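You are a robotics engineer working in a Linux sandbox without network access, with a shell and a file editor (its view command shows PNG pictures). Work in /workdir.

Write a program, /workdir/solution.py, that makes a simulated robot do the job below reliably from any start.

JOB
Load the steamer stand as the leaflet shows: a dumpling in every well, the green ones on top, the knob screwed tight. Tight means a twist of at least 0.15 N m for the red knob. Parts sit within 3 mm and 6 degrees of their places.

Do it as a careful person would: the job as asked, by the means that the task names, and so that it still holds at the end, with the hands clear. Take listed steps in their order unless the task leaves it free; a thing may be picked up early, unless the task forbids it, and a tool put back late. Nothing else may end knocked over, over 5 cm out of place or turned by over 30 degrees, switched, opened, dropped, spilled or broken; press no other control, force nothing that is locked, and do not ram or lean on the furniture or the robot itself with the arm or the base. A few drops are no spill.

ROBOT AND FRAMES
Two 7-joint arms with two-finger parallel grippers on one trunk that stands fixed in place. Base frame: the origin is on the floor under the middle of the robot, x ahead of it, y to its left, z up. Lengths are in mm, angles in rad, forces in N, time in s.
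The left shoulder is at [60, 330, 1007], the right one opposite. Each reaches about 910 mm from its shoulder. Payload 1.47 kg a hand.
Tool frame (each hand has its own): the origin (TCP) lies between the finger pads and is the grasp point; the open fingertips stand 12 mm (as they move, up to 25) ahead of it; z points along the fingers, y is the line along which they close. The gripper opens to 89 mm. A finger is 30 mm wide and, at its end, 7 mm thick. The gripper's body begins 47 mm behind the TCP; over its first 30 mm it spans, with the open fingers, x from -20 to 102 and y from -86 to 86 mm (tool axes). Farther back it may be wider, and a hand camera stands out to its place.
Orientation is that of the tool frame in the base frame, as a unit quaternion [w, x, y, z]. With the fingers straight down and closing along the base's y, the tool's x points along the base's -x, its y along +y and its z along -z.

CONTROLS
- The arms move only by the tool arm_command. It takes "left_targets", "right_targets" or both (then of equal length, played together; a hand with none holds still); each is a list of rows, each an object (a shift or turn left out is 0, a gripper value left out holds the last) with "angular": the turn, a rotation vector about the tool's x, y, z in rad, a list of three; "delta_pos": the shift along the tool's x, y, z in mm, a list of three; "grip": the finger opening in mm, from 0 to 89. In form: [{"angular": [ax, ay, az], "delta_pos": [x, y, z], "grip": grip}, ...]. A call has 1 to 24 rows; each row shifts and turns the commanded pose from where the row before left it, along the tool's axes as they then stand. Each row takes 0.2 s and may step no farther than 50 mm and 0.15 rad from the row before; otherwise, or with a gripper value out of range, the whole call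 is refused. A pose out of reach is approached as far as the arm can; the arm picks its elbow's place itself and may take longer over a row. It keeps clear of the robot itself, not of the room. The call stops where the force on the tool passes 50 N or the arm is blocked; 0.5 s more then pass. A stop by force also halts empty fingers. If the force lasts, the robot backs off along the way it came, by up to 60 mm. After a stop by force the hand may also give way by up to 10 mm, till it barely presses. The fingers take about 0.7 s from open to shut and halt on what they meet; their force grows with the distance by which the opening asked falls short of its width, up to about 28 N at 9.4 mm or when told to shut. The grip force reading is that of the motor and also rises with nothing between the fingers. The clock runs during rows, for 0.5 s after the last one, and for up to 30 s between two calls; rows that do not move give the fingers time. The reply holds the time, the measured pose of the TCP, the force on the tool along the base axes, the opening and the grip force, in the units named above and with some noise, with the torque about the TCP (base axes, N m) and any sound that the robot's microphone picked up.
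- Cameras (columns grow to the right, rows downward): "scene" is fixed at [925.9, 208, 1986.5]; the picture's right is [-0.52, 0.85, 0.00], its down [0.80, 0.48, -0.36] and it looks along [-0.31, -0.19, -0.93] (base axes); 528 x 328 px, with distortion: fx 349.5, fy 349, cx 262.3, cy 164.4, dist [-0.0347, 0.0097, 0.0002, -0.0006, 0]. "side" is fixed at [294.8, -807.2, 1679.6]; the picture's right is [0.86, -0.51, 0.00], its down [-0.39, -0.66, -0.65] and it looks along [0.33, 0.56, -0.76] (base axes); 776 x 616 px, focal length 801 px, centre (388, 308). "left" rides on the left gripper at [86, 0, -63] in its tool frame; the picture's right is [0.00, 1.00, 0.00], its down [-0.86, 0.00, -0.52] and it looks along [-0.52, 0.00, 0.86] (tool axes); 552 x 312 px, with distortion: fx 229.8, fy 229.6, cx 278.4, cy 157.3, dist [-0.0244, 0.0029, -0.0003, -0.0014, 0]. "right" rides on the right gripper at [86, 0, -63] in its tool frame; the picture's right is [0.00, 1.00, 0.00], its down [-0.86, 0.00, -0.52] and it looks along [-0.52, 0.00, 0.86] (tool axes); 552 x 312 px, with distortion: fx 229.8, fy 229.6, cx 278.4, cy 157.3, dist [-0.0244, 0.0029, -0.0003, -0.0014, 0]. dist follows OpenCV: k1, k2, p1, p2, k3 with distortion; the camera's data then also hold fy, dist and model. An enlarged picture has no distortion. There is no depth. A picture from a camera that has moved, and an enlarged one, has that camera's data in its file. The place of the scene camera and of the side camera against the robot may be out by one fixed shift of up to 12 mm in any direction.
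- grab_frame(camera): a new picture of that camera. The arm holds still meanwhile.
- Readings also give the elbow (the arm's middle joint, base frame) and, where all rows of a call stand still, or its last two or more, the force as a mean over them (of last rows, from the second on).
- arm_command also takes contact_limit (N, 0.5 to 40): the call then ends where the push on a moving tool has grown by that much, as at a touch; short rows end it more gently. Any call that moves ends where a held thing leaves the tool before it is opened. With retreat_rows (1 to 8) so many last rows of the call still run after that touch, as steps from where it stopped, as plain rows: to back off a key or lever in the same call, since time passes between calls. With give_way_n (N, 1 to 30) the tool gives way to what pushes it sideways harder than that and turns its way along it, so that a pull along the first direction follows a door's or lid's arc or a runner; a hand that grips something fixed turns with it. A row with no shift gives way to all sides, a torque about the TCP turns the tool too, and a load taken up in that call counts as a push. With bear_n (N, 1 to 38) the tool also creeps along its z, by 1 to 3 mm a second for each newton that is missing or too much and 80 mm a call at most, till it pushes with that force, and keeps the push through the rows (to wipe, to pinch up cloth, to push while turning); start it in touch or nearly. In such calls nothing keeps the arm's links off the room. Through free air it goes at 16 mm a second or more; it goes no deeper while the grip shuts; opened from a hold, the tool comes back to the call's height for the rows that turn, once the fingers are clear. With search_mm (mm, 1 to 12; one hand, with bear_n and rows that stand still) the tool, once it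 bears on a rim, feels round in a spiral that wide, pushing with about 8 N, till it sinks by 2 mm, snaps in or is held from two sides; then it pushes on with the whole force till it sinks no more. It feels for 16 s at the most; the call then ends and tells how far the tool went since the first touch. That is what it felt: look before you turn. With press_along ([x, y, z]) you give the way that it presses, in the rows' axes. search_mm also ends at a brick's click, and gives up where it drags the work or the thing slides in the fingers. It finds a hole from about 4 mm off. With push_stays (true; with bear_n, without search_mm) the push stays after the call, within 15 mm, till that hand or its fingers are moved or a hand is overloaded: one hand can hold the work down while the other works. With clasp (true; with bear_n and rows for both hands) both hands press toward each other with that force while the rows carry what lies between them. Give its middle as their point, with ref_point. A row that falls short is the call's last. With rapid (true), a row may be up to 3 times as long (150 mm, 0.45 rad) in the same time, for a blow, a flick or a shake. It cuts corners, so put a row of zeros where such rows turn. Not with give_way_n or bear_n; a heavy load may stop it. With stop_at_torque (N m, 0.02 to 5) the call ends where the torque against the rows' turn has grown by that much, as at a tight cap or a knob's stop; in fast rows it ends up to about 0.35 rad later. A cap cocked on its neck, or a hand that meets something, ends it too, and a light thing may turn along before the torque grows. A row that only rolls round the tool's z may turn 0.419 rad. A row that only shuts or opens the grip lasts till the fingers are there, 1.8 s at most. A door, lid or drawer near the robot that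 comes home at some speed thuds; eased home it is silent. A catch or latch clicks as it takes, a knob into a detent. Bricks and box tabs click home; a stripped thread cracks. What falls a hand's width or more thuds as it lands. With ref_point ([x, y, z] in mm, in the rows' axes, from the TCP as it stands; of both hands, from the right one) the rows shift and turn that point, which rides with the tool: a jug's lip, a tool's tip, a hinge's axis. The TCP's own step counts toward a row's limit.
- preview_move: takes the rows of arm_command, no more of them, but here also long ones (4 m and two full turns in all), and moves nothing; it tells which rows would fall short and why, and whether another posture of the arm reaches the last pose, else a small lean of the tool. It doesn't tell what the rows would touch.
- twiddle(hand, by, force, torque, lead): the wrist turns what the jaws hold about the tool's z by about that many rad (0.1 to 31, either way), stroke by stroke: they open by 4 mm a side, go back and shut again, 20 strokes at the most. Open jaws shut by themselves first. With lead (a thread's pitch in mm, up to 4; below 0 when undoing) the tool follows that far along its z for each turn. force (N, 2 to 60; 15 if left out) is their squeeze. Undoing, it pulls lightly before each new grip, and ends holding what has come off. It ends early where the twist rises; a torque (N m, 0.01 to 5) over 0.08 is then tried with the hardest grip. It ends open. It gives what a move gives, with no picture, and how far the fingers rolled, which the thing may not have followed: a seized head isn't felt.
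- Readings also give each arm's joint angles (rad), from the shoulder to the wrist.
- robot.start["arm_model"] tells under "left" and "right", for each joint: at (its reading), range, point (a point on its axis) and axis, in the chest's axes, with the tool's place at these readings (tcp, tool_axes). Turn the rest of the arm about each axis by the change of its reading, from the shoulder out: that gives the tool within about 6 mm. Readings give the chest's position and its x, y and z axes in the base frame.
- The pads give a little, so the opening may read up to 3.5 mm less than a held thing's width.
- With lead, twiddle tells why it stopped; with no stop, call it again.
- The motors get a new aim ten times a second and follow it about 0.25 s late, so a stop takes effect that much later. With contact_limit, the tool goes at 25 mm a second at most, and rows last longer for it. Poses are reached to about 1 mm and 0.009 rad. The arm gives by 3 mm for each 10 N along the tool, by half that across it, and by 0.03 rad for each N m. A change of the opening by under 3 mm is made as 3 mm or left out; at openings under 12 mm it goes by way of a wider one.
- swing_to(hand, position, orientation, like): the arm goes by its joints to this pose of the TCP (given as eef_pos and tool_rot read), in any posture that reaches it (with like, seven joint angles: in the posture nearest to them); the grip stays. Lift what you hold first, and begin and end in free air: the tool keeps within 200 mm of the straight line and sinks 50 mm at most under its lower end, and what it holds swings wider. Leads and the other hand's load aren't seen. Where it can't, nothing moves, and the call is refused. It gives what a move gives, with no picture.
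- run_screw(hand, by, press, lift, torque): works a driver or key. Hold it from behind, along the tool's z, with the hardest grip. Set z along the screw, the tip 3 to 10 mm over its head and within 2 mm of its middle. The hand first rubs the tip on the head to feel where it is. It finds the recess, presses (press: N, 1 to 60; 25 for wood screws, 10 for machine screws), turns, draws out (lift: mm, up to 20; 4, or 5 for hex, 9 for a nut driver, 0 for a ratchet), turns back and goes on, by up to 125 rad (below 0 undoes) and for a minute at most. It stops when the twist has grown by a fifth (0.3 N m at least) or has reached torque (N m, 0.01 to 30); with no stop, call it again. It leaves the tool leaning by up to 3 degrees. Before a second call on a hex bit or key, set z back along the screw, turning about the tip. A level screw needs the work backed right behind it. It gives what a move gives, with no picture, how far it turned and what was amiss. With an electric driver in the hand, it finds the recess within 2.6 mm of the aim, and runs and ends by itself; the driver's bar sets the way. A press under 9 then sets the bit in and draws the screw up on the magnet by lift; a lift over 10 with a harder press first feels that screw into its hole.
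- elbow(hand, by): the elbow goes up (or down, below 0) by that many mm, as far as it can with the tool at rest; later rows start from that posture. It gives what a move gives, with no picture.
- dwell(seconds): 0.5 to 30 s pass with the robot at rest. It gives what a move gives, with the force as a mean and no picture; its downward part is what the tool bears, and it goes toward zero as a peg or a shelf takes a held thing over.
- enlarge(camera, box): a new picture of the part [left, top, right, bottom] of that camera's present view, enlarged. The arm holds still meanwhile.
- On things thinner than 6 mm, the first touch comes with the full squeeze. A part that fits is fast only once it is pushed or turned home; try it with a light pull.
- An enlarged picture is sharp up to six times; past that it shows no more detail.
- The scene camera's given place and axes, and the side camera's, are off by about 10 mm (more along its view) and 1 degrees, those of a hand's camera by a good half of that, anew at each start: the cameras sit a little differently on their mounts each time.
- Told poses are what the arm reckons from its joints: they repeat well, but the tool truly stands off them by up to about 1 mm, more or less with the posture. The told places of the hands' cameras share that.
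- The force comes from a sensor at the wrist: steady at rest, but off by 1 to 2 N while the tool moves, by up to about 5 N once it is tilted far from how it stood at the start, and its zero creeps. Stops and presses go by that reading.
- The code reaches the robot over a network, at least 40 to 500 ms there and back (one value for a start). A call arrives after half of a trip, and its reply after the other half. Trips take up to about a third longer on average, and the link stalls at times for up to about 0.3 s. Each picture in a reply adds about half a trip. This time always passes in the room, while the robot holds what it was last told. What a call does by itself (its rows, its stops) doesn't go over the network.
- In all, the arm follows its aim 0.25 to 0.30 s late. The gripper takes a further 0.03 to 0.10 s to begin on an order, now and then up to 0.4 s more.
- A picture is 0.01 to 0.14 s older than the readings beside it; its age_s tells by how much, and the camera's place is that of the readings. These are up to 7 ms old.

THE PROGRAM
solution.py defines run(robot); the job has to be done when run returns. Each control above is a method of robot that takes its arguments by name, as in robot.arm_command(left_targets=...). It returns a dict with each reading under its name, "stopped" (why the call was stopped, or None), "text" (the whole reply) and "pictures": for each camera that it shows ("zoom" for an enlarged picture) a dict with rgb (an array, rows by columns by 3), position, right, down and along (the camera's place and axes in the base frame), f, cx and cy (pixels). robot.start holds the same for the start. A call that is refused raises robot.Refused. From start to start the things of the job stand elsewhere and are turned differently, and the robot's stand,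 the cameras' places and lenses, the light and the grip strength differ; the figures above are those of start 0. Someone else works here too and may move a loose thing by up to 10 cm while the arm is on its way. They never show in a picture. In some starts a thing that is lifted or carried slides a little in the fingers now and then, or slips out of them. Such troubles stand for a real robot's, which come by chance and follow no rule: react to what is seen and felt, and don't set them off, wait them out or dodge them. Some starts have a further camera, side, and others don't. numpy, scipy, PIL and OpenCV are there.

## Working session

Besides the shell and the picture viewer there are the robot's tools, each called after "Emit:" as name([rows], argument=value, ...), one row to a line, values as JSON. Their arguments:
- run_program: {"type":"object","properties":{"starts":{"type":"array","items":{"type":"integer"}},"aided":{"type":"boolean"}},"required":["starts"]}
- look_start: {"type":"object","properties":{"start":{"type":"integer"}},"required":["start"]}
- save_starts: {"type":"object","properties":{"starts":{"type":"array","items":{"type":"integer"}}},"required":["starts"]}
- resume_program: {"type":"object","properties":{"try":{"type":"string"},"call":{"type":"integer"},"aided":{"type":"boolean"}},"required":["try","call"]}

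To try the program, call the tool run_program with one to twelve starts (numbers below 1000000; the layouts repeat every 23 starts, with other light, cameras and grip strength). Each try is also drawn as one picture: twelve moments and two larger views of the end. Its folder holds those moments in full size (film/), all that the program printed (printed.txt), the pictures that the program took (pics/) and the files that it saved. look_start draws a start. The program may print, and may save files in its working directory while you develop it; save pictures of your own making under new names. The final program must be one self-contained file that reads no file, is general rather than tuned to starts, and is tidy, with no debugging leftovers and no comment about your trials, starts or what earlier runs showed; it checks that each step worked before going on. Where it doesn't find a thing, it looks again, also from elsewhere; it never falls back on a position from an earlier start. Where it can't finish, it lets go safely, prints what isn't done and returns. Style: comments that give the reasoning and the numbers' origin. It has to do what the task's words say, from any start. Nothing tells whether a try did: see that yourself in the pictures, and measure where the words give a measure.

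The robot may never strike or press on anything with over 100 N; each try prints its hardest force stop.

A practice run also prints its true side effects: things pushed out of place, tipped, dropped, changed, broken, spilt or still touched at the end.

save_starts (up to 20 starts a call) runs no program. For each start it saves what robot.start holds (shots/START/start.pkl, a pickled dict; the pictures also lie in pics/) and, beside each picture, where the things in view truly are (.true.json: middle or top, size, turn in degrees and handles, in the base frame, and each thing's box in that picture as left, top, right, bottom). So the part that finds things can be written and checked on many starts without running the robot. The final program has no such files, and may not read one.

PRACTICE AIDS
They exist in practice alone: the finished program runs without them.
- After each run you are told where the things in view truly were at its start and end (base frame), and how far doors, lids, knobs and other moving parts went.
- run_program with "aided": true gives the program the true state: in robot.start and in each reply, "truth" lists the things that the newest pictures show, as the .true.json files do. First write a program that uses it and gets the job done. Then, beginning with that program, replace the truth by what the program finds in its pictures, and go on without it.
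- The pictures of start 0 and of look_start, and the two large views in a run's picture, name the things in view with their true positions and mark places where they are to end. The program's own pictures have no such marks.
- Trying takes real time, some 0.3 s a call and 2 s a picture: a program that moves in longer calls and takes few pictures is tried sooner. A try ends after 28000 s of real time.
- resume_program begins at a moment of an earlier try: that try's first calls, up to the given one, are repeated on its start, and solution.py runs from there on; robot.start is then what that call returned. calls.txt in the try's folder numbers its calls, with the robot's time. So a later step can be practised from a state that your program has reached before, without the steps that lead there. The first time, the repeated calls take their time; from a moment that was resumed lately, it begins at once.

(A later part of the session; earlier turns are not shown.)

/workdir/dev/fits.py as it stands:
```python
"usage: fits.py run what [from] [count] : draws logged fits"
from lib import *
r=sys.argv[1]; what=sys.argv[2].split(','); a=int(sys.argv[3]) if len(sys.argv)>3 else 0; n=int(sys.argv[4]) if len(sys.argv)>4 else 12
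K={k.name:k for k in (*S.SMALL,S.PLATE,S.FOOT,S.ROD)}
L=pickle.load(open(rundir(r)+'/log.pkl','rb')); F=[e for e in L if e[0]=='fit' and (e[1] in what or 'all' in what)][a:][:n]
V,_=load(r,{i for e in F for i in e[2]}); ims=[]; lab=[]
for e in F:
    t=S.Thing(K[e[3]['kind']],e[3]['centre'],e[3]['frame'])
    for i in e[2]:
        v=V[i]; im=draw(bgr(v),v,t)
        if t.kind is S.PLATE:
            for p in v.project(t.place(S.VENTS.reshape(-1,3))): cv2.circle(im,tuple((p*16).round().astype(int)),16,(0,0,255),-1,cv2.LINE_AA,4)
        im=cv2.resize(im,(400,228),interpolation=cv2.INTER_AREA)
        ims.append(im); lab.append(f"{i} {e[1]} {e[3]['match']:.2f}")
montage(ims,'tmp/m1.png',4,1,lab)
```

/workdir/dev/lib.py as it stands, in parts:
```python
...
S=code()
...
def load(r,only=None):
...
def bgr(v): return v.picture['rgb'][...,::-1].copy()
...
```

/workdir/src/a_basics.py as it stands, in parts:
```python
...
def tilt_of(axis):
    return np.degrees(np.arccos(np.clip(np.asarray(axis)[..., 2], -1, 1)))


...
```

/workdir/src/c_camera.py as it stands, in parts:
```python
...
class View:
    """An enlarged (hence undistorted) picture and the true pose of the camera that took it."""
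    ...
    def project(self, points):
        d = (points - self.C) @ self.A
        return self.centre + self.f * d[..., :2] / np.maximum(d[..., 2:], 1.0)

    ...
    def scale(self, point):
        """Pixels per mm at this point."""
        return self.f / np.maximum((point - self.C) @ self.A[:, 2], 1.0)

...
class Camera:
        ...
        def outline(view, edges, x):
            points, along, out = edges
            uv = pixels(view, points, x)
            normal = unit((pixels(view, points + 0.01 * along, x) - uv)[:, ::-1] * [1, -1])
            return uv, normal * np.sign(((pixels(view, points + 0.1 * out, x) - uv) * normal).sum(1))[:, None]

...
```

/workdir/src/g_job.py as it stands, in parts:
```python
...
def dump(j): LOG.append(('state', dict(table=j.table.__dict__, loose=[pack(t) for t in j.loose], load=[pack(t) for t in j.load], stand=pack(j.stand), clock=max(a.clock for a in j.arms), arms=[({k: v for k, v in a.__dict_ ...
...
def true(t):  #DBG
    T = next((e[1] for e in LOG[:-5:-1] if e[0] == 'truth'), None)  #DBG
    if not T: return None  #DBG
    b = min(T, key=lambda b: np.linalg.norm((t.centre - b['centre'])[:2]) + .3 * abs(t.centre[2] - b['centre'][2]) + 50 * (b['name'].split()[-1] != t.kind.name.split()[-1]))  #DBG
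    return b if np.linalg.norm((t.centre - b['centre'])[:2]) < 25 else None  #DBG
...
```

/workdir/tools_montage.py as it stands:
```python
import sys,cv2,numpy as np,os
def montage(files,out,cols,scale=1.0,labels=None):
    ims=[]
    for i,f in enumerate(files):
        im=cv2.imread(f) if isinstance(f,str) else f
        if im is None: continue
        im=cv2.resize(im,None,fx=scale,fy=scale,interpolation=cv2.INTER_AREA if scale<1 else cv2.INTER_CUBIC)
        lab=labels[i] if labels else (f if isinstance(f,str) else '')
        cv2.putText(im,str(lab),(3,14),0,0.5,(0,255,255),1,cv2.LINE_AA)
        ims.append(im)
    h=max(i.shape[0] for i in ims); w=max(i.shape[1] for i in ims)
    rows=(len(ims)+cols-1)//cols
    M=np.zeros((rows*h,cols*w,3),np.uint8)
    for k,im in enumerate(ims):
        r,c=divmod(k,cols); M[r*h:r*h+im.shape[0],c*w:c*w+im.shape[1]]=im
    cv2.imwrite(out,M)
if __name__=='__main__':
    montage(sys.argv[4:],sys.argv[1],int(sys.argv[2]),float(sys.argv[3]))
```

```bash
cd /workdir && for s in 17 22; do grep -v "^left_\|^right_\|^righ\|^ri$" runs/028_start$s/dbg.txt | cut -c1-200 | tail -16; grep -n "twiddle" runs/028_start$s/calls.txt; done; grep -h "placed" runs/028_start*/dbg.txt | cut -c1-100; grep -h "^[0-9]" runs/028_start20/dbg.txt | cut -c1-150
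```

```text
  inspect knob [526.92  92.68 783.99] tilt 0 0 match 0.99 0.91 
20 knob right [527.  93. 784.] tilt 0 pitch 0 [ 0.   0.  24.7] final mark -0.3 clock 1186.8 plan 24.9
  hover [-1.1   0.76 -0.03] 0.95 
   settle [2.57 0.06 0.56] [-0.13 -0.14 -0.24] 
  grip 31.6 22.9 err [0.37 0.06 0.56]
  rim [-0.44 -0.78  0.03] 0.99 <[-1.25 -0.16 -0.47] 0 90.0>
  rod [-0.41  0.82  0.  ] 0.83 [624.34 -11.34 923.  ]
  held [-0.52  0.   27.58] moved [-0.49  0.    0.84] turn [-0.37  0.07  0.  ] 0.97 31.6 <[ 18.33  -5.95 131.92] 0 -63.0>
   settle [-0.46 -0.57  0.73] [ 0.04  0.43 -0.67] [ 0.44 -0.77  0.43] 
   !! right stopped in row 12 (right hand): the force on the tool changed by as much as was asked; the commanded pose now  [] [624.2 -11.1 975.6] [ 0.1  0.2 -0.1]
   !! right stopped in row 7 (right hand): the force on the tool changed by as much as was asked; the commanded pose now l [] [624.8 -11.3 973.8] [-0.7  0.2  0.2]
  knob on [ 0.14 -0.47 -6.77] [-0.7  0.2  0.2]
  twiddle None [ -0.66  -0.07 -10.37] 47.3 clock: 1285.9
  twiddle None [  0.04   0.13 -13.17] 46.1 clock: 1348.6
  twiddle the twist at the wrist rose to the torque asked for [ -0.06  -0.37 -13.47] 46.1 clock: 1373.4
  seated [-0.    0.27  0.58] 0.83 tilt 0.0 yaw 44.8 <[-0.66  0.93 25.08] 0 -41.0>
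864:864 1285.9 s twiddle
865:865 1348.6 s twiddle
866:866 1373.4 s twiddle
  seated [-0.57  0.02  0.26] 0.91 tilt 0.0 yaw 45.8 <[ 1.07 -0.53 -1.24] 0 113.0>
20 knob right [ 671. -139.  784.] tilt 0 pitch 0 [ 0.   0.  24.7] final mark -0.3 clock 894.0 plan 0.0
  hover [ 0.71 -1.28 -0.03] 0.98 
   settle [ 0.25  0.73 -0.04] [-0.25 -0.57 -0.24] 
  grip 31.3 19.7 err [ 0.55 -0.17  0.26]
  rim [-0.1   0.13  0.01] 1.0 <[-0.13  0.07 -0.49] 0 91.0>
  rod [-0.02 -1.03  0.  ] 0.7 [624.85  -8.96 923.  ]
  held [-0.24 -0.01 27.99] moved [-0.05 -0.01  1.55] turn [ 0.54  0.63 -0.  ] 0.98 31.3 <[ 11.49   0.81 132.31] 0 54.0>
   settle [ 0.   -0.99  1.32] [-0.4   0.41 -0.48] [ 0.7  -0.39  0.62] 
   !! right stopped in row 13 (right hand): the force on the tool changed by as much as was asked; the commanded pose now  [] [625.2  -8.9 973.7] [-0.1  0.7  0.1]
   !! right stopped in row 4 (right hand): the force on the tool changed by as much as was asked; the commanded pose now l [] [625.1  -9.2 973.8] [0.1 0.5 0.2]
  knob on [-0.3   0.21 -7.18] [0.1 0.5 0.2]
  twiddle None [-1.3   0.11 -6.08] 46.4 clock: 991.9
  twiddle None [-1.7   0.11 -6.68] 46.4 clock: 1054.9
  twiddle the twist at the wrist rose to the torque asked for [-1.    0.71 -7.28] 45.4 clock: 1090.7
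  seated [-0.19  0.28  0.38] 0.88 tilt 0.0 yaw 45.8 <[ 1.65 -1.68 24.88] 0 107.0>
652:652 991.9 s twiddle
653:653 1054.9 s twiddle
654:654 1090.7 s twiddle
  placed [0.75 0.46 0.  ] 0.96 <[-0.33  0.88 -0.07] 0 109.0>
  placed [-0.28  0.56  0.  ] 0.9 <[-1.37  0.89 -0.32] 0 -87.0>
  placed [-0.04  1.23 -0.01] 0.7 <[-1.16  0.29  0.49] 0 120.0>
  placed [ 0.38 -0.06 -0.01] 0.83 <[-0.32  0.14  0.49] 0 176.0>
  placed [ 1.76 -0.34 -0.05] 0.88 <[-1.22  0.65 -0.13] 0 138.0>
  placed [ 0.85  0.85 -0.03] 0.82 <[-0.45  1.16 -0.15] 0 -63.0>
  placed [ 0.33 -0.85 -0.03] 0.8 <[-1.45  0.58 -0.03] 0 -115.0>
  placed [ 0.73  0.88 -0.04] 0.82 <[-0.38  1.01 -0.05] 0 -147.0>
  placed [ 2.34  1.84 -0.  ] 0.63 <[ 0.55  1.55 45.78] 0 -63.0>
  placed [-2.27  1.97 -0.01] 0.62 <[-1.53  3.77 -0.3 ] 0 -52.0>
  placed [-0.12  1.59 -0.03] 0.86 <[-1.72  0.69 45.47] 0 -147.0>
  placed [-1.94  2.21  0.  ] 0.68 <[-1.75  3.05 45.5 ] 0 -115.0>
  placed [-0.7   0.26 -0.  ] 0.93 <[-0.2   0.63  0.69] 0 79.0>
  placed [-0.54 -0.49 -0.  ] 0.93 <[ 0.27 -0.33  0.67] 1 67.0>
  placed [ 0.59 -0.25  0.  ] 0.93 <[0.01 0.51 0.53] 0 133.0>
  placed [ 0.11  0.64 -0.01] 0.86 <[ 0.86 -0.26  0.29] 0 152.0>
  placed [-0.34  0.87 -0.03] 0.9 <[-0.7   0.89  0.65] 0 159.0>
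  placed [ 0.01 -0.39 -0.02] 0.8 <[ 0.76  0.19 -0.03] 0 -133.0>
  placed [ 0.65  1.25 -0.02] 0.91 <[ 1.02  0.38 -0.01] 0 54.0>
  placed [ 1.27 -0.63 -0.02] 0.86 <[ 1.16 -0.86  0.1 ] 0 -25.0>
  placed [-0.11 -0.02 -0.02] 0.86 <[-0.22  1.05 -0.5 ] 0 137.0>
  placed [2.03 2.12 0.  ] 0.71 <[ 3.37  1.28 45.87] 0 54.0>
  placed [2.2 1.9 0. ] 0.61 <[ 2.82  1.67 45.56] 0 159.0>
  placed [ 0.01 -0.32  0.01] 0.9 <[-0.01  0.46 45.58] 0 -25.0>
  placed [-0.    0.46 -0.  ] 0.88 <[-0.16 -0.16 -0.59] 0 104.0>
  placed [ 1.15 -0.18 -0.  ] 0.93 <[ 0.25 -0.3   0.14] 1 -51.0>
  placed [ 0.52  0.46 -0.  ] 0.95 <[-0.02 -0.8   0.5 ] 0 166.0>
  placed [ 0.36  0.48 -0.  ] 0.83 <[-0.66  0.07  0.59] 0 89.0>
  placed [ 0.41 -0.67 -0.04] 0.74 <[ 0.91 -1.   -0.43] 0 -115.0>
  placed [ 0.32  1.17 -0.02] 0.76 <[ 0.19  0.29 -0.12] 0 102.0>
  placed [ 0.51 -1.16 -0.02] 0.82 <[ 0.59 -1.28 -0.02] 0 54.0>
  placed [ 0.37  0.48 -0.03] 0.79 <[ 0.36 -0.78 -0.04] 0 -75.0>
  placed [ 1.91  2.   -0.01] 0.7 <[ 1.63  1.04 45.38] 0 102.0>
  placed [-1.56  1.5   0.01] 0.81 <[-1.94  1.36 45.48] 0 54.0>
  placed [0.74 1.23 0.01] 0.86 <[ 0.62  0.11 45.51] 0 -75.0>
  placed [ 2.1  -1.51 -0.  ] 0.7 <[ 1.61 -1.66 -0.51] 0 161.0>
1 short spacer left [479.  33. 780.] tilt 0 pitch 40 [ 5.  0. 25.] final mark -2.1 clock 68.5 plan 1.4
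2 plate left [600. 255. 778.] tilt 0 pitch 0 [ 0.  72.  24.6] final mark -0.4 clock 158.2 plan 0.0
3 wheat dumpling left [455. 106. 783.] tilt 0 pitch -10 [-5.   0.  24.4] final mark -1.4 clock 207.6 plan 0.8
4 wheat dumpling left [449. 211. 783.] tilt 0 pitch -10 [-5.   0.  24.4] final mark -1.9 clock 236.3 plan 0.7
5 wheat dumpling left [ 632. -102.  784.] tilt 0 pitch -10 [-5.   0.  24.4] final mark -2.1 clock 267.5 plan 0.7
6 wheat dumpling right [ 628. -168.  783.] tilt 0 pitch -10 [-5.   0.  24.4] final mark -1.7 clock 103.0 plan 0.9
7 long spacer right [472. 161. 788.] tilt 0 pitch -28 [ 0.  0. 25.] final mark -1.4 clock 337.0 plan 0.6
8 plate left [516. 403. 778.] tilt 0 pitch 0 [ 0.  72.  24.6] final mark -0.0 clock 306.4 plan 0.0
9 wheat dumpling left [ 487. -208.  783.] tilt 0 pitch 0 [ 5.   0.  24.4] final mark -1.1 clock 428.2 plan 0.3
10 wheat dumpling right [ 584. -249.  783.] tilt 0 pitch 0 [ 5.   0.  24.4] final mark -1.3 clock 386.5 plan 0.6
11 wheat dumpling right [ 653. -252.  783.] tilt 0 pitch 0 [-5.   0.  24.4] final mark -1.4 clock 495.3 plan 0.3
12 wheat dumpling right [ 456. -367.  783.] tilt 0 pitch 0 [-5.   0.  24.4] final mark -1.8 clock 537.1 plan 9.5
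13 long spacer left [577. -43. 788.] tilt 0 pitch 0 [ 0.  0. 25.] final mark -0.2 clock 467.2 plan 0.1
14 plate left [651. 600. 778.] tilt 0 pitch 0 [ 0.  72.  24.6] final mark -0.1 clock 622.2 plan 0.0
15 green dumpling left [ 467. -285.  783.] tilt 0 pitch -10 [ 5.   0.  24.4] final mark -1.6 clock 665.3 plan 0.3
16 green dumpling right [ 632. -312.  784.] tilt 0 pitch 0 [-5.   0.  24.4] final mark -1.4 clock 580.3 plan 0.3
17 green dumpling left [ 556. -167.  783.] tilt 0 pitch 0 [ 5.   0.  24.4] final mark -1.4 clock 750.5 plan 17.7
18 green dumpling right [ 557. -383.  777.] tilt 32 pitch 0 [ 0.   0.  24.4] ('aside', array([480., -40., 784.]), 0) mark -0.1 clock 807.0 plan 19.1
18 green dumpling right [481. -37. 781.] tilt 26 pitch 10 [ 0.   0.  24.4] ('aside', array([ 480., -130.,  784.]), 0) mark -1.1 clock 856.5 plan 16.5
18 green dumpling left [ 484. -133.  783.] tilt 0 pitch 0 [-5.   0.  24.4] final mark -1.5 clock 905.7 plan 18.3
19 short spacer right [678.  90. 780.] tilt 0 pitch -44 [ 0.  0. 25.] final mark -7.3 clock 898.4 plan 22.4
20 knob right [635. -31. 784.] tilt 0 pitch 0 [-5.   0.  24.7] ('aside', array([480., -40., 784.]), 0) mark -0.7 clock 1017.5 plan 0.1
20 knob left [479. -39. 784.] tilt 0 pitch 0 [ 0.   0.  24.7] final mark -0.0 clock 971.9 plan 13.0
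```

```bash
cd /workdir && python3 dev/fits.py 028_start17 placed 4 8 && cp tmp/m1.png tmp/a.png && python3 dev/fits.py 028_start20 inspect 0 8 && python3 -c "
import cv2,numpy as np
a=cv2.imread('tmp/a.png');b=cv2.imread('tmp/m1.png');print(a.shape,b.shape)
cv2.imwrite('tmp/m1.png',np.vstack([a,b]))"; grep "inspect\|poses" runs/028_start20/dbg.txt | cut -c1-220
```

```text
(456, 1600, 3) (912, 1600, 3)
     poses 0.54 [(np.float64(0.79), 1, -78, np.float64(767.1)), (np.float64(0.8), 1, -78, np.float64(767.1)), (np.float64(0.8), 1, -81, np.float64(767.1)), (np.float64(0.8), 1, -77, np.float64(767.1))]
  inspect wheat dumpling [ 456.11 -367.07  783.49] tilt 0 0 match 0.54 0.98 <[ 0.11 -0.07  0.49] 0 -70.0>
     poses 0.7 [(np.float64(0.84), 8, -35, np.float64(767.1)), (np.float64(0.79), 8, -98, np.float64(767.0)), (np.float64(0.73), 23, 16, np.float64(765.1)), (np.float64(0.74), 32, 105, np.float64(763.5))]
  inspect green dumpling [ 556.22 -166.55  783.49] tilt 0 0 match 0.7 0.94 
     poses 0.24 [(np.float64(0.88), 28, -92, np.float64(759.0)), (np.float64(0.88), 27, -92, np.float64(759.1)), (np.float64(0.88), 28, -92, np.float64(759.0)), (np.float64(0.9), 32, -85, np.float64(758.6))]
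  inspect green dumpling [ 556.7  -383.32  777.14] tilt 32 -85 match 0.9 1.0 
     poses 0.61 [(np.float64(0.72), 21, 70, np.float64(764.1)), (np.float64(0.74), 26, 1, np.float64(762.9)), (np.float64(0.7), 158, -77, np.float64(763.1)), (np.float64(0.71), 21, 71, np.float64(764.0))]
  inspect green dumpling [481.35 -37.32 781.15] tilt 26 1 match 0.74 0.93 
     poses 0.66 [(np.float64(0.68), 24, 58, np.float64(765.2)), (np.float64(0.65), 24, 54, np.float64(765.2)), (np.float64(0.67), 26, 60, np.float64(764.9)), (np.float64(0.67), 23, 56, np.float64(765.3))]
  inspect green dumpling [ 483.61 -132.95  783.5 ] tilt 0 0 match 0.66 0.97 
  inspect short spacer [677.69  89.52 780.07] tilt 0 0 match 0.99 0.75 
  inspect knob [478.66 -39.11 783.99] tilt 0 0 match 0.98 0.98 
```

View /workdir/tmp/m1.png

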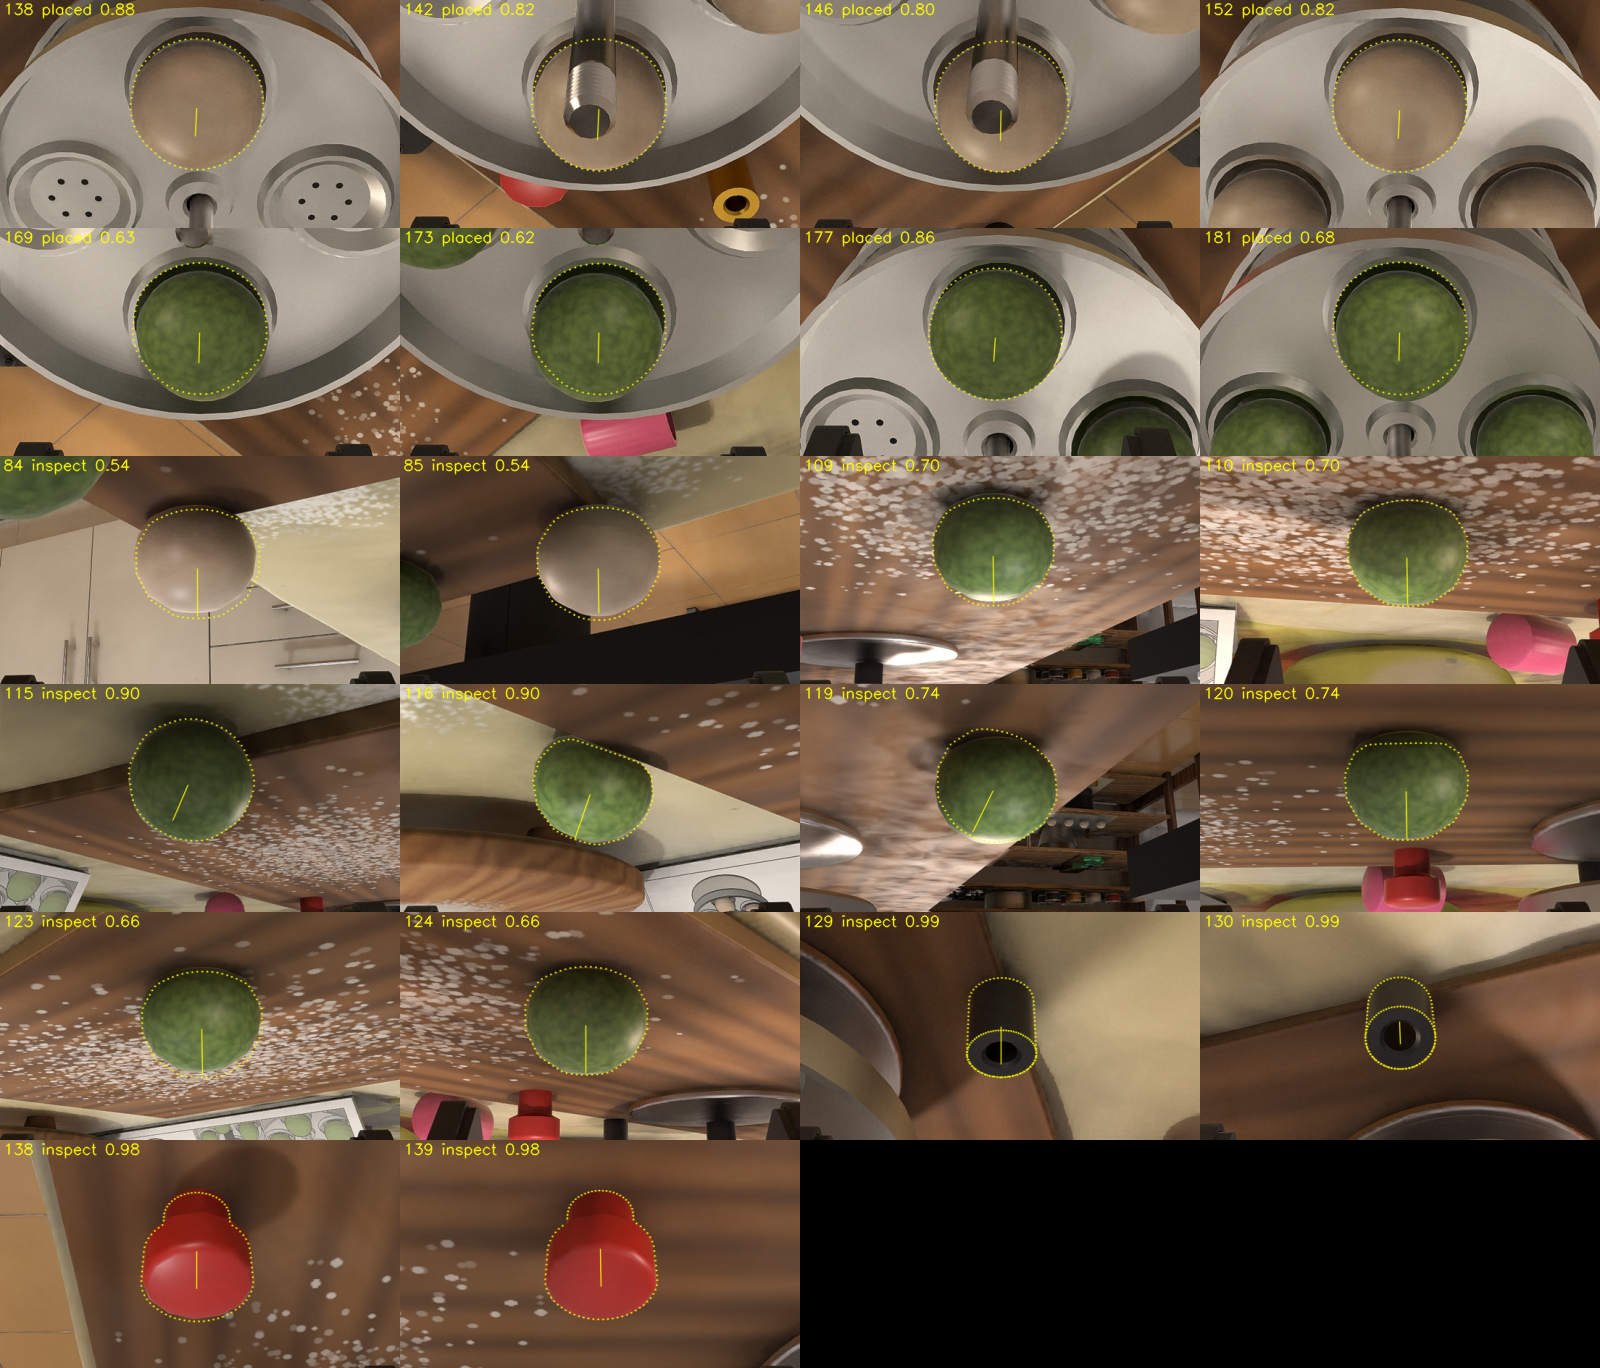

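```bash
cd /workdir && cat > dev/insp.py <<'EOF'
"collect all inspect entries of dumplings"
from lib import *
out=[]
for d in sorted(glob.glob('/workdir/runs/*')):
    if not os.path.exists(d+'/log.pkl'): continue
    L=pickle.load(open(d+'/log.pkl','rb'))
    if not isinstance(L,list): continue
    F=[e for e in L if isinstance(e,tuple) and e[0]=='fit' and e[1]=='inspect' and 'dumpling' in e[3]['kind']]
    if not F: continue
    V,_=load(d,{i for e in F for i in e[2]})
    for e in F:
        t=e[6] if len(e)>6 else None
        vs=[V[i] for i in e[2]]
        out.append(dict(run=os.path.basename(d),ids=e[2],fit=e[3],prior=e[4] if len(e)>4 else None,floors=e[5] if len(e)>5 else None,true=t,views=[(v.picture,v.meta) for v in vs]))
        print(len(out)-1,out[-1]['run'],e[2],e[3]['kind'][:5],e[3]['centre'].round(),round(S.tilt_of(e[3]['frame'][:,2])),round(e[3]['match'],2),t and (t['centre'],t['tilt'],t['yaw']),[round(S.tilt_of(-v.A[:,2])) for v in vs])
pickle.dump(out,open('/workdir/tmp/insp.pkl','wb'))
EOF
python3 dev/insp.py; python3 -c "
import json,glob
for f in glob.glob('shots/4/pics/*scene.true.json'): print(json.load(open(f))['things'][3:6])"
```

```text
0 020_start6 [124, 125] wheat [ 725. -223.  784.] 0 0.72 None [45, 45]
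1 020_start6 [130, 131] wheat [ 729. -384.  779.] 168 0.8 None [45, 45]
2 020_start6 [153, 154] wheat [ 712. -346.  783.] 0 0.43 None [45, 45]
3 022_start11 [201, 202] wheat [ 614. -178.  783.] 0 0.65 ([614.0, -178.0, 783.0], 1, -141.0) [72, 72]
4 022_start11 [204, 205] wheat [ 658. -214.  784.] 0 0.75 ([658.0, -214.0, 783.0], 0, 75.0) [62, 45]
5 022_start11 [248, 249] wheat [ 654. -216.  783.] 0 0.65 ([654.0, -216.0, 783.0], 0, 74.0) [72, 62]
6 022_start11 [254, 255] wheat [ 678. -266.  783.] 0 0.62 ([678.0, -267.0, 783.0], 1, 139.0) [72, 72]
7 022_start11 [260, 261] wheat [ 540. -270.  783.] 0 0.68 ([540.0, -270.0, 783.0], 0, -154.0) [72, 72]
8 022_start11 [277, 278] wheat [ 513. -440.  783.] 0 0.79 ([514.0, -441.0, 783.0], 0, 115.0) [72, 73]
9 022_start11 [283, 284] wheat [ 613. -179.  783.] 0 0.6 ([614.0, -179.0, 783.0], 1, -141.0) [73, 73]
10 022_start11 [289, 290] wheat [598.  21. 864.] 75 0.59 ([598.0, 19.0, 867.0], 1, -108.0) [73, 45]
11 022_start11 [291, 292] wheat [ 608. -341.  783.] 0 0.89 ([609.0, -342.0, 783.0], 0, 71.0) [72, 45]
12 022_start11 [339, 340] wheat [ 536. -202.  783.] 0 0.61 ([536.0, -202.0, 783.0], 0, 105.0) [73, 72]
13 022_start11 [366, 367] wheat [593.  18. 864.] 74 0.65 ([594.0, 19.0, 867.0], 1, -107.0) [62, 45]
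14 022_start11 [390, 391] wheat [538. 111. 784.] 131 0.6 ([540.0, 112.0, 787.0], 71, -95.0) [73, 73]
15 022_start11 [413, 414] wheat [538. 111. 784.] 130 0.61 ([540.0, 112.0, 787.0], 71, -95.0) [72, 73]
16 022_start11 [436, 437] wheat [541. 111. 786.] 54 0.61 ([540.0, 112.0, 787.0], 71, -95.0) [72, 73]
17 022_start11 [459, 460] wheat [540. 110. 787.] 40 0.57 ([540.0, 112.0, 787.0], 71, -95.0) [72, 72]
18 022_start11 [482, 483] wheat [541. 111. 786.] 55 0.6 ([540.0, 112.0, 787.0], 71, -95.0) [72, 73]
19 022_start11 [505, 506] wheat [538. 111. 784.] 131 0.6 ([540.0, 112.0, 787.0], 71, -95.0) [72, 72]
20 022_start11 [528, 529] wheat [538. 111. 784.] 132 0.58 ([540.0, 112.0, 787.0], 71, -95.0) [72, 72]
21 022_start11 [551, 552] wheat [538. 111. 784.] 131 0.59 ([540.0, 111.0, 787.0], 71, -95.0) [72, 72]
22 022_start11 [574, 575] wheat [541. 111. 787.] 53 0.58 ([540.0, 111.0, 787.0], 71, -95.0) [72, 72]
23 022_start11 [597, 598] wheat [541. 110. 786.] 73 0.58 ([540.0, 111.0, 787.0], 71, -95.0) [72, 72]
24 028_start17 [147, 148] wheat [ 636. -465.  783.] 0 0.63 ([636.0, -466.0, 783.0], 0, -177.0) [73, 73]
25 028_start20 [84, 85] wheat [ 456. -367.  783.] 0 0.54 ([456.0, -367.0, 783.0], 0, -70.0) [72, 62]
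26 028_start20 [109, 110] green [ 556. -167.  783.] 0 0.7 None [72, 72]
27 028_start20 [115, 116] green [ 557. -383.  777.] 32 0.9 None [72, 71]
28 028_start20 [119, 120] green [481. -37. 781.] 26 0.74 None [72, 72]
29 028_start20 [123, 124] green [ 484. -133.  783.] 0 0.66 None [72, 72]
30 028_start22 [107, 108] green [ 566. -275.  782.] 32 0.77 ([565.0, -275.0, 783.0], 0, 158.0) [72, 72]
31 028_start22 [109, 110] green [ 606. -467.  783.] 0 0.73 None [72, 72]
32 028_start22 [117, 118] green [532. 125. 783.] 0 0.74 ([532.0, 125.0, 783.0], 0, -169.0) [72, 72]
[{'name': 'wheat dumpling', 'centre': [573.0, -135.0, 783.0], 'size': [38.0, 38.0, 29.0], 'yaw': -103.0, 'tilt': 0, 'foot_top_z': [769.0, 798.0]}, {'name': 'wheat dumpling', 'centre': [659.0, -291.0, 783.0], 'size': [38.0, 38.0, 29.0], 'yaw': 71.0, 'tilt': 0, 'foot_top_z': [769.0, 798.0], 'box': [314, 188, 325, 198]}, {'name': 'wheat dumpling', 'centre': [550.0, -58.0, 783.0], 'size': [38.0, 38.0, 29.0], 'yaw': -153.0, 'tilt': 0, 'foot_top_z': [769.0, 798.0], 'box': [237, 190, 243, 200]}]
```

```bash
cd /workdir && cat >> dev/lib.py <<'EOF'
KINDS={k.name:k for k in (*S.SMALL,S.PLATE,S.FOOT,S.ROD)}
def mkview(pic,e):
    cam=types.SimpleNamespace(told_place=e['told'],place=e['place'],axes=e['axes'],tint=e.get('tint'))
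    v=S.View(pic,cam,e['gap']); v.meta=e; return v
def crop(v,centre,r=27,size=260,things=(),pts=None):
    "upright crop round a point"
    c=v.project(centre); k=size/(2*r*float(v.scale(centre)))
    M=np.array([[-k,0,size/2+k*c[0]],[0,-k,size/2+k*c[1]]])
    im=cv2.warpAffine(bgr(v),M,(size,size),flags=cv2.INTER_CUBIC)
    for t,col in things:
        for p in S.outline(v,t)[1]: cv2.circle(im,tuple(((M@np.r_[p,1])*16).round().astype(int)),12,col,-1,cv2.LINE_AA,4)
    for P,col in pts or []:
        for p in P: cv2.circle(im,tuple(((M@np.r_[p,1])*16).round().astype(int)),14,col,-1,cv2.LINE_AA,4)
    return im
EOF
cat > dev/i1.py <<'EOF'
from lib import *
D=pickle.load(open('tmp/insp.pkl','rb')); ims=[];lab=[]
for i in [0,1,2,3,4,8,10,13,14,16,17,24,30,31,32]:
    d=D[i]
    for pic,e in d['views']:
        v=mkview(pic,e); ims.append(crop(v,d['fit']['centre'])); lab.append(str(i))
montage(ims,'tmp/m1.png',6,1,lab)
EOF
python3 dev/i1.py
```

```text
(no output)
```

View /workdir/tmp/m1.png

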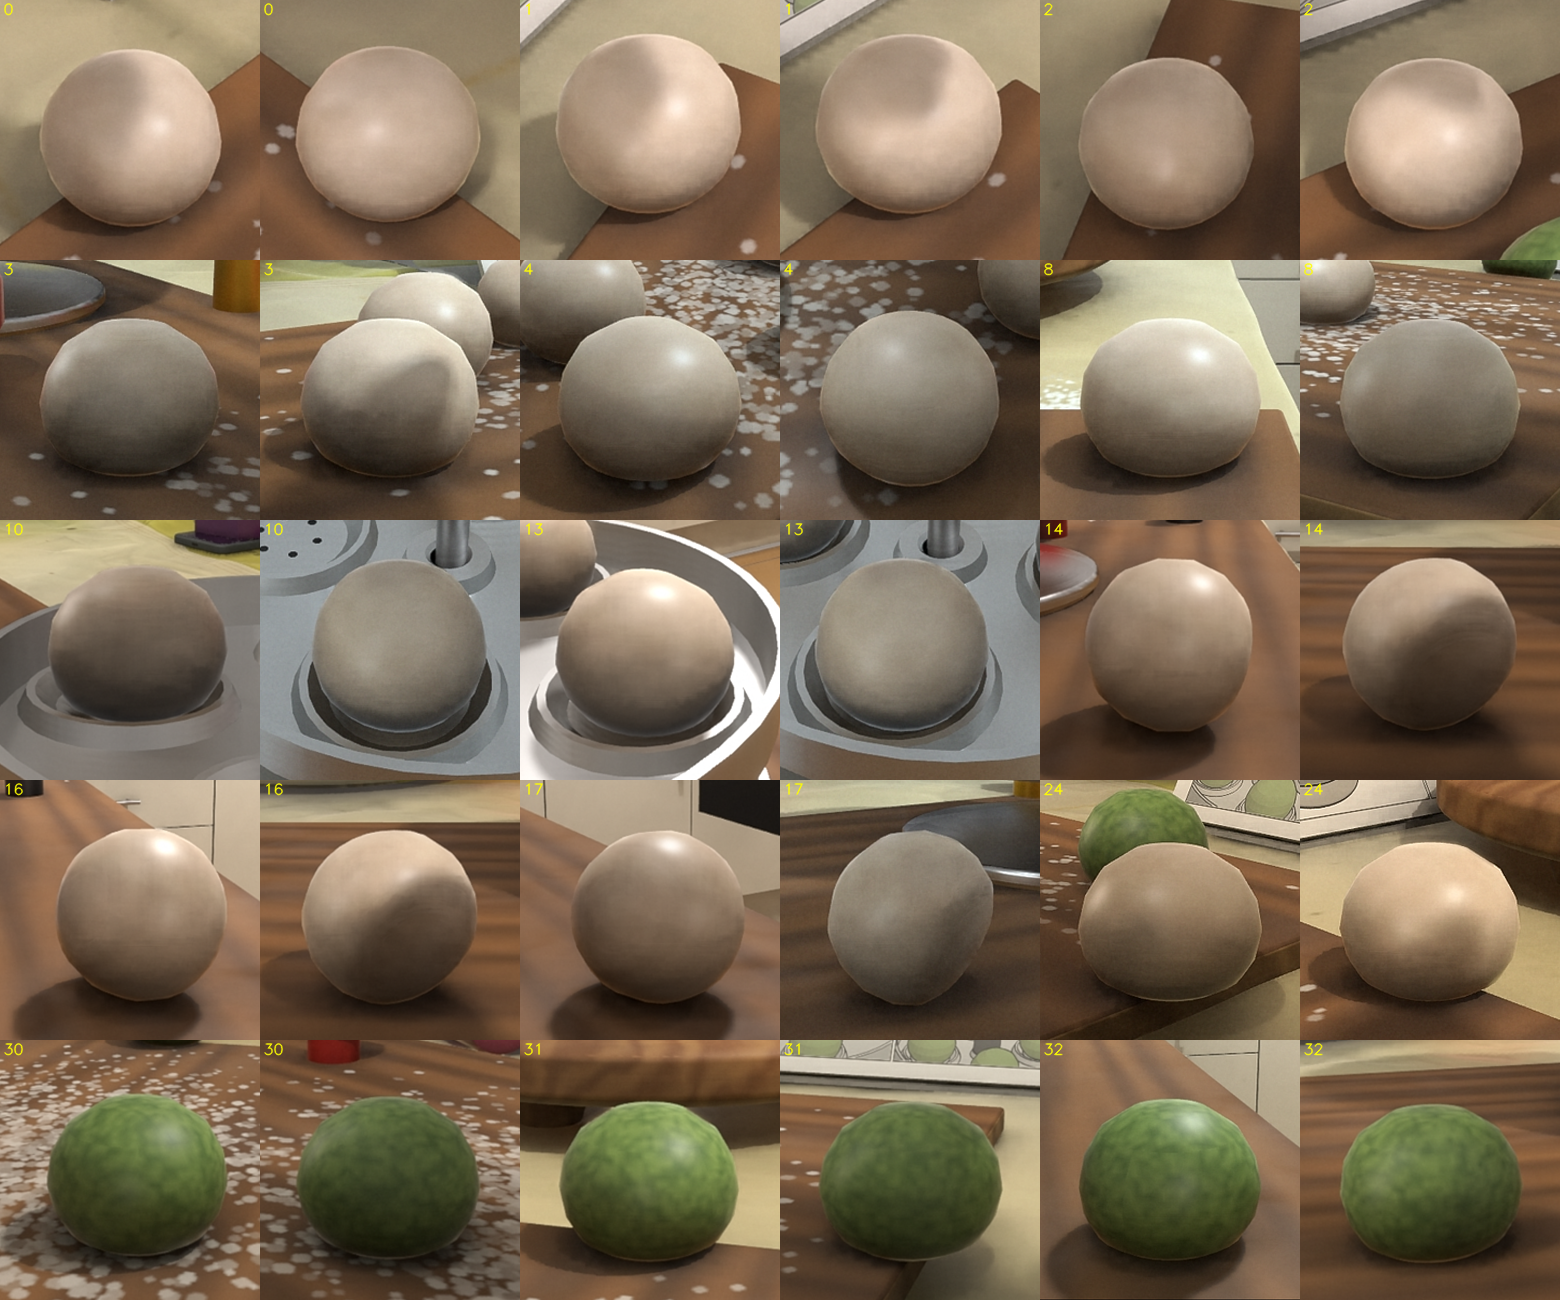

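```bash
cd /workdir && cat > dev/i2.py <<'EOF'
from lib import *
D=pickle.load(open('tmp/insp.pkl','rb'))
for i in (3,10,13,14,23,32): print(D[i]['true'])
EOF
python3 dev/i2.py; cat runs/022_start11/printed.txt | grep -n "^[0-9]\|grip\|Step" | cut -c1-170 | sed -n '30,75p'; grep -i "side\|spoil\|dent" runs/011*/printed.txt | head -5
```

```text
{'name': 'wheat dumpling', 'centre': [614.0, -178.0, 783.0], 'size': [38.0, 38.0, 29.0], 'yaw': -141.0, 'tilt': 1, 'foot_top_z': [769.0, 798.0]}
{'name': 'wheat dumpling', 'centre': [598.0, 19.0, 867.0], 'size': [38.0, 38.0, 29.0], 'yaw': -108.0, 'tilt': 1, 'foot_top_z': [853.0, 882.0]}
{'name': 'wheat dumpling', 'centre': [594.0, 19.0, 867.0], 'size': [38.0, 38.0, 29.0], 'yaw': -107.0, 'tilt': 1, 'foot_top_z': [853.0, 882.0]}
{'name': 'wheat dumpling', 'centre': [540.0, 112.0, 787.0], 'size': [38.0, 38.0, 29.0], 'yaw': -95.0, 'tilt': 71, 'foot_top_z': [758.0, 816.0]}
{'name': 'wheat dumpling', 'centre': [540.0, 111.0, 787.0], 'size': [38.0, 38.0, 29.0], 'yaw': -95.0, 'tilt': 71, 'foot_top_z': [758.0, 816.0]}
{'name': 'spinach dumpling', 'centre': [532.0, 125.0, 783.0], 'size': [38.0, 38.0, 29.0], 'yaw': -169.0, 'tilt': 0, 'foot_top_z': [769.0, 798.0]}
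75:4 wheat dumpling right [ 511. -443.  783.] tilt 0 pitch -10 [-5.   0.  24.5] final mark -1.9 clock 970.6 plan 0.7
77:  grip 33.2 9.1 err [ 0.18 -0.37  0.36]
79:Step 4: a part slipped out of the fingers.
81:4 wheat dumpling right [ 538. -201.  783.] tilt 0 pitch -10 [-5.   0.  24.5] final mark -2.0 clock 1071.5 plan 1.1
83:  grip 30.0 18.9 err [-0.98  0.6   0.69]
84:Step 4: the fingers missed the wheat dumpling.
87:4 wheat dumpling right [ 614. -178.  783.] tilt 0 pitch -10 [-5.   0.  24.5] final mark -1.9 clock 1117.3 plan 19.2
89:  grip 30.0 18.9 err [-0.92 -0.02  0.8 ]
90:Step 4: the fingers missed the wheat dumpling.
93:4 wheat dumpling right [ 658. -214.  784.] tilt 0 pitch -10 [-5.   0.  24.5] final mark -1.9 clock 1153.2 plan 11.8
96:Step 4: a part slipped out of the fingers.
98:4 wheat dumpling right [ 657. -213.  783.] tilt 0 pitch -10 [-5.   0.  24.5] final mark -2.0 clock 1255.7 plan 1.2
100:  grip 32.5 13.6 err [ 0.34 -0.08 -0.42]
102:Step 4: a part slipped out of the fingers.
106:4 wheat dumpling right [ 654. -216.  783.] tilt 0 pitch -10 [-5.   0.  24.5] final mark -1.9 clock 1401.5 plan 30.3
108:  grip 33.5 3.6 err [-0.29  0.4   0.39]
115:5 wheat dumpling right [ 678. -266.  783.] tilt 0 pitch -10 [-5.   0.  24.5] final mark -1.9 clock 1448.9 plan 12.8
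117:  grip 30.4 19.0 err [-0.05  0.35  0.  ]
124:6 wheat dumpling left [ 540. -270.  783.] tilt 0 pitch -36 [-10.    0.   24.5] final mark -5.2 clock 1393.4 plan 17.6
126:  grip 34.0 2.7 err [-1.65  0.94 -3.85]
131:7 long spacer left [ 497. -135.  788.] tilt 0 pitch 28 [ 0.  0. 25.] final mark -1.4 clock 1542.9 plan 0.6
133:  grip 18.4 27.8 err [-1.74  0.44 -2.55]
140:8 plate left [567. 302. 777.] tilt 0 pitch 0 [ 0.  72.  24.6] final mark -0.1 clock 1587.3 plan 0.0
142:  grip 6.4 27.2 err [-0.51 -1.39 -0.59]
158:9 wheat dumpling right [ 513. -440.  783.] tilt 0 pitch 0 [ 5.   0.  24.5] final mark -1.0 clock 1670.8 plan 18.9
160:  grip 33.5 3.3 err [ 1.09 -0.23 -0.03]
167:10 wheat dumpling right [ 613. -179.  783.] tilt 0 pitch 0 [-5.   0.  24.5] final mark -1.5 clock 1719.5 plan 15.9
169:  grip 33.2 3.0 err [ 2.9  -0.94  1.27]
174:Step 10: the wheat dumpling does not sit in the middle of its well.
179:10 wheat dumpling right [ 608. -341.  783.] tilt 0 pitch 0 [-5.   0.  24.5] final mark -1.5 clock 1807.5 plan 44.0
182:Step 10: a part slipped out of the fingers.
184:10 wheat dumpling right [ 608. -341.  783.] tilt 0 pitch 0 [-5.   0.  24.5] final mark -1.5 clock 1907.9 plan 0.5
187:Step 10: a part slipped out of the fingers.
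189:10 wheat dumpling right [ 609. -342.  783.] tilt 0 pitch 0 [-5.   0.  24.5] final mark -1.4 clock 2019.5 plan 0.4
191:  grip 34.0 4.5 err [0.7  1.05 1.79]
198:11 wheat dumpling left [ 536. -202.  783.] tilt 0 pitch -10 [-5.   0.  24.5] final mark -2.6 clock 2080.1 plan 25.3
200:  grip 30.8 19.5 err [-3.94  0.19 -1.22]
205:12 wheat dumpling left [598.  21. 864.] tilt 75 pitch 40 [-10.    0.   24.5] ('aside', array([525.,  95., 787.]), 28) mark -6.3 clock 2116.5 plan 1.0
207:  grip 32.8 8.7 err [-3.13 -0.28 -1.58]
209:Step 12: a part slipped out of the fingers.
213:12 wheat dumpling right [593.  18. 864.] tilt 74 pitch 34 [-10.    0.   24.5] ('aside', array([525., 110., 787.]), 28) mark -9.3 clock 2248.7 plan 27.4
215:  grip 33.5 1.5 err [ 2.68 -1.21  0.27]
218:Step 12: a part slipped out of the fingers.
222:12 wheat dumpling left [538. 111. 784.] tilt 131 pitch 105 [ 0.   0.  17.5] ('aside', array([525., 110., 789.]), 71) mark -5.5 clock 2389.3 plan 23.1
224:Step 12: a wheat dumpling is not where it was.
228:12 wheat dumpling left [538. 111. 784.] tilt 130 pitch 105 [ 0.   0.  17.5] ('aside', array([525., 110., 789.]), 71) mark -5.5 clock 2510.3 plan 24.6
```

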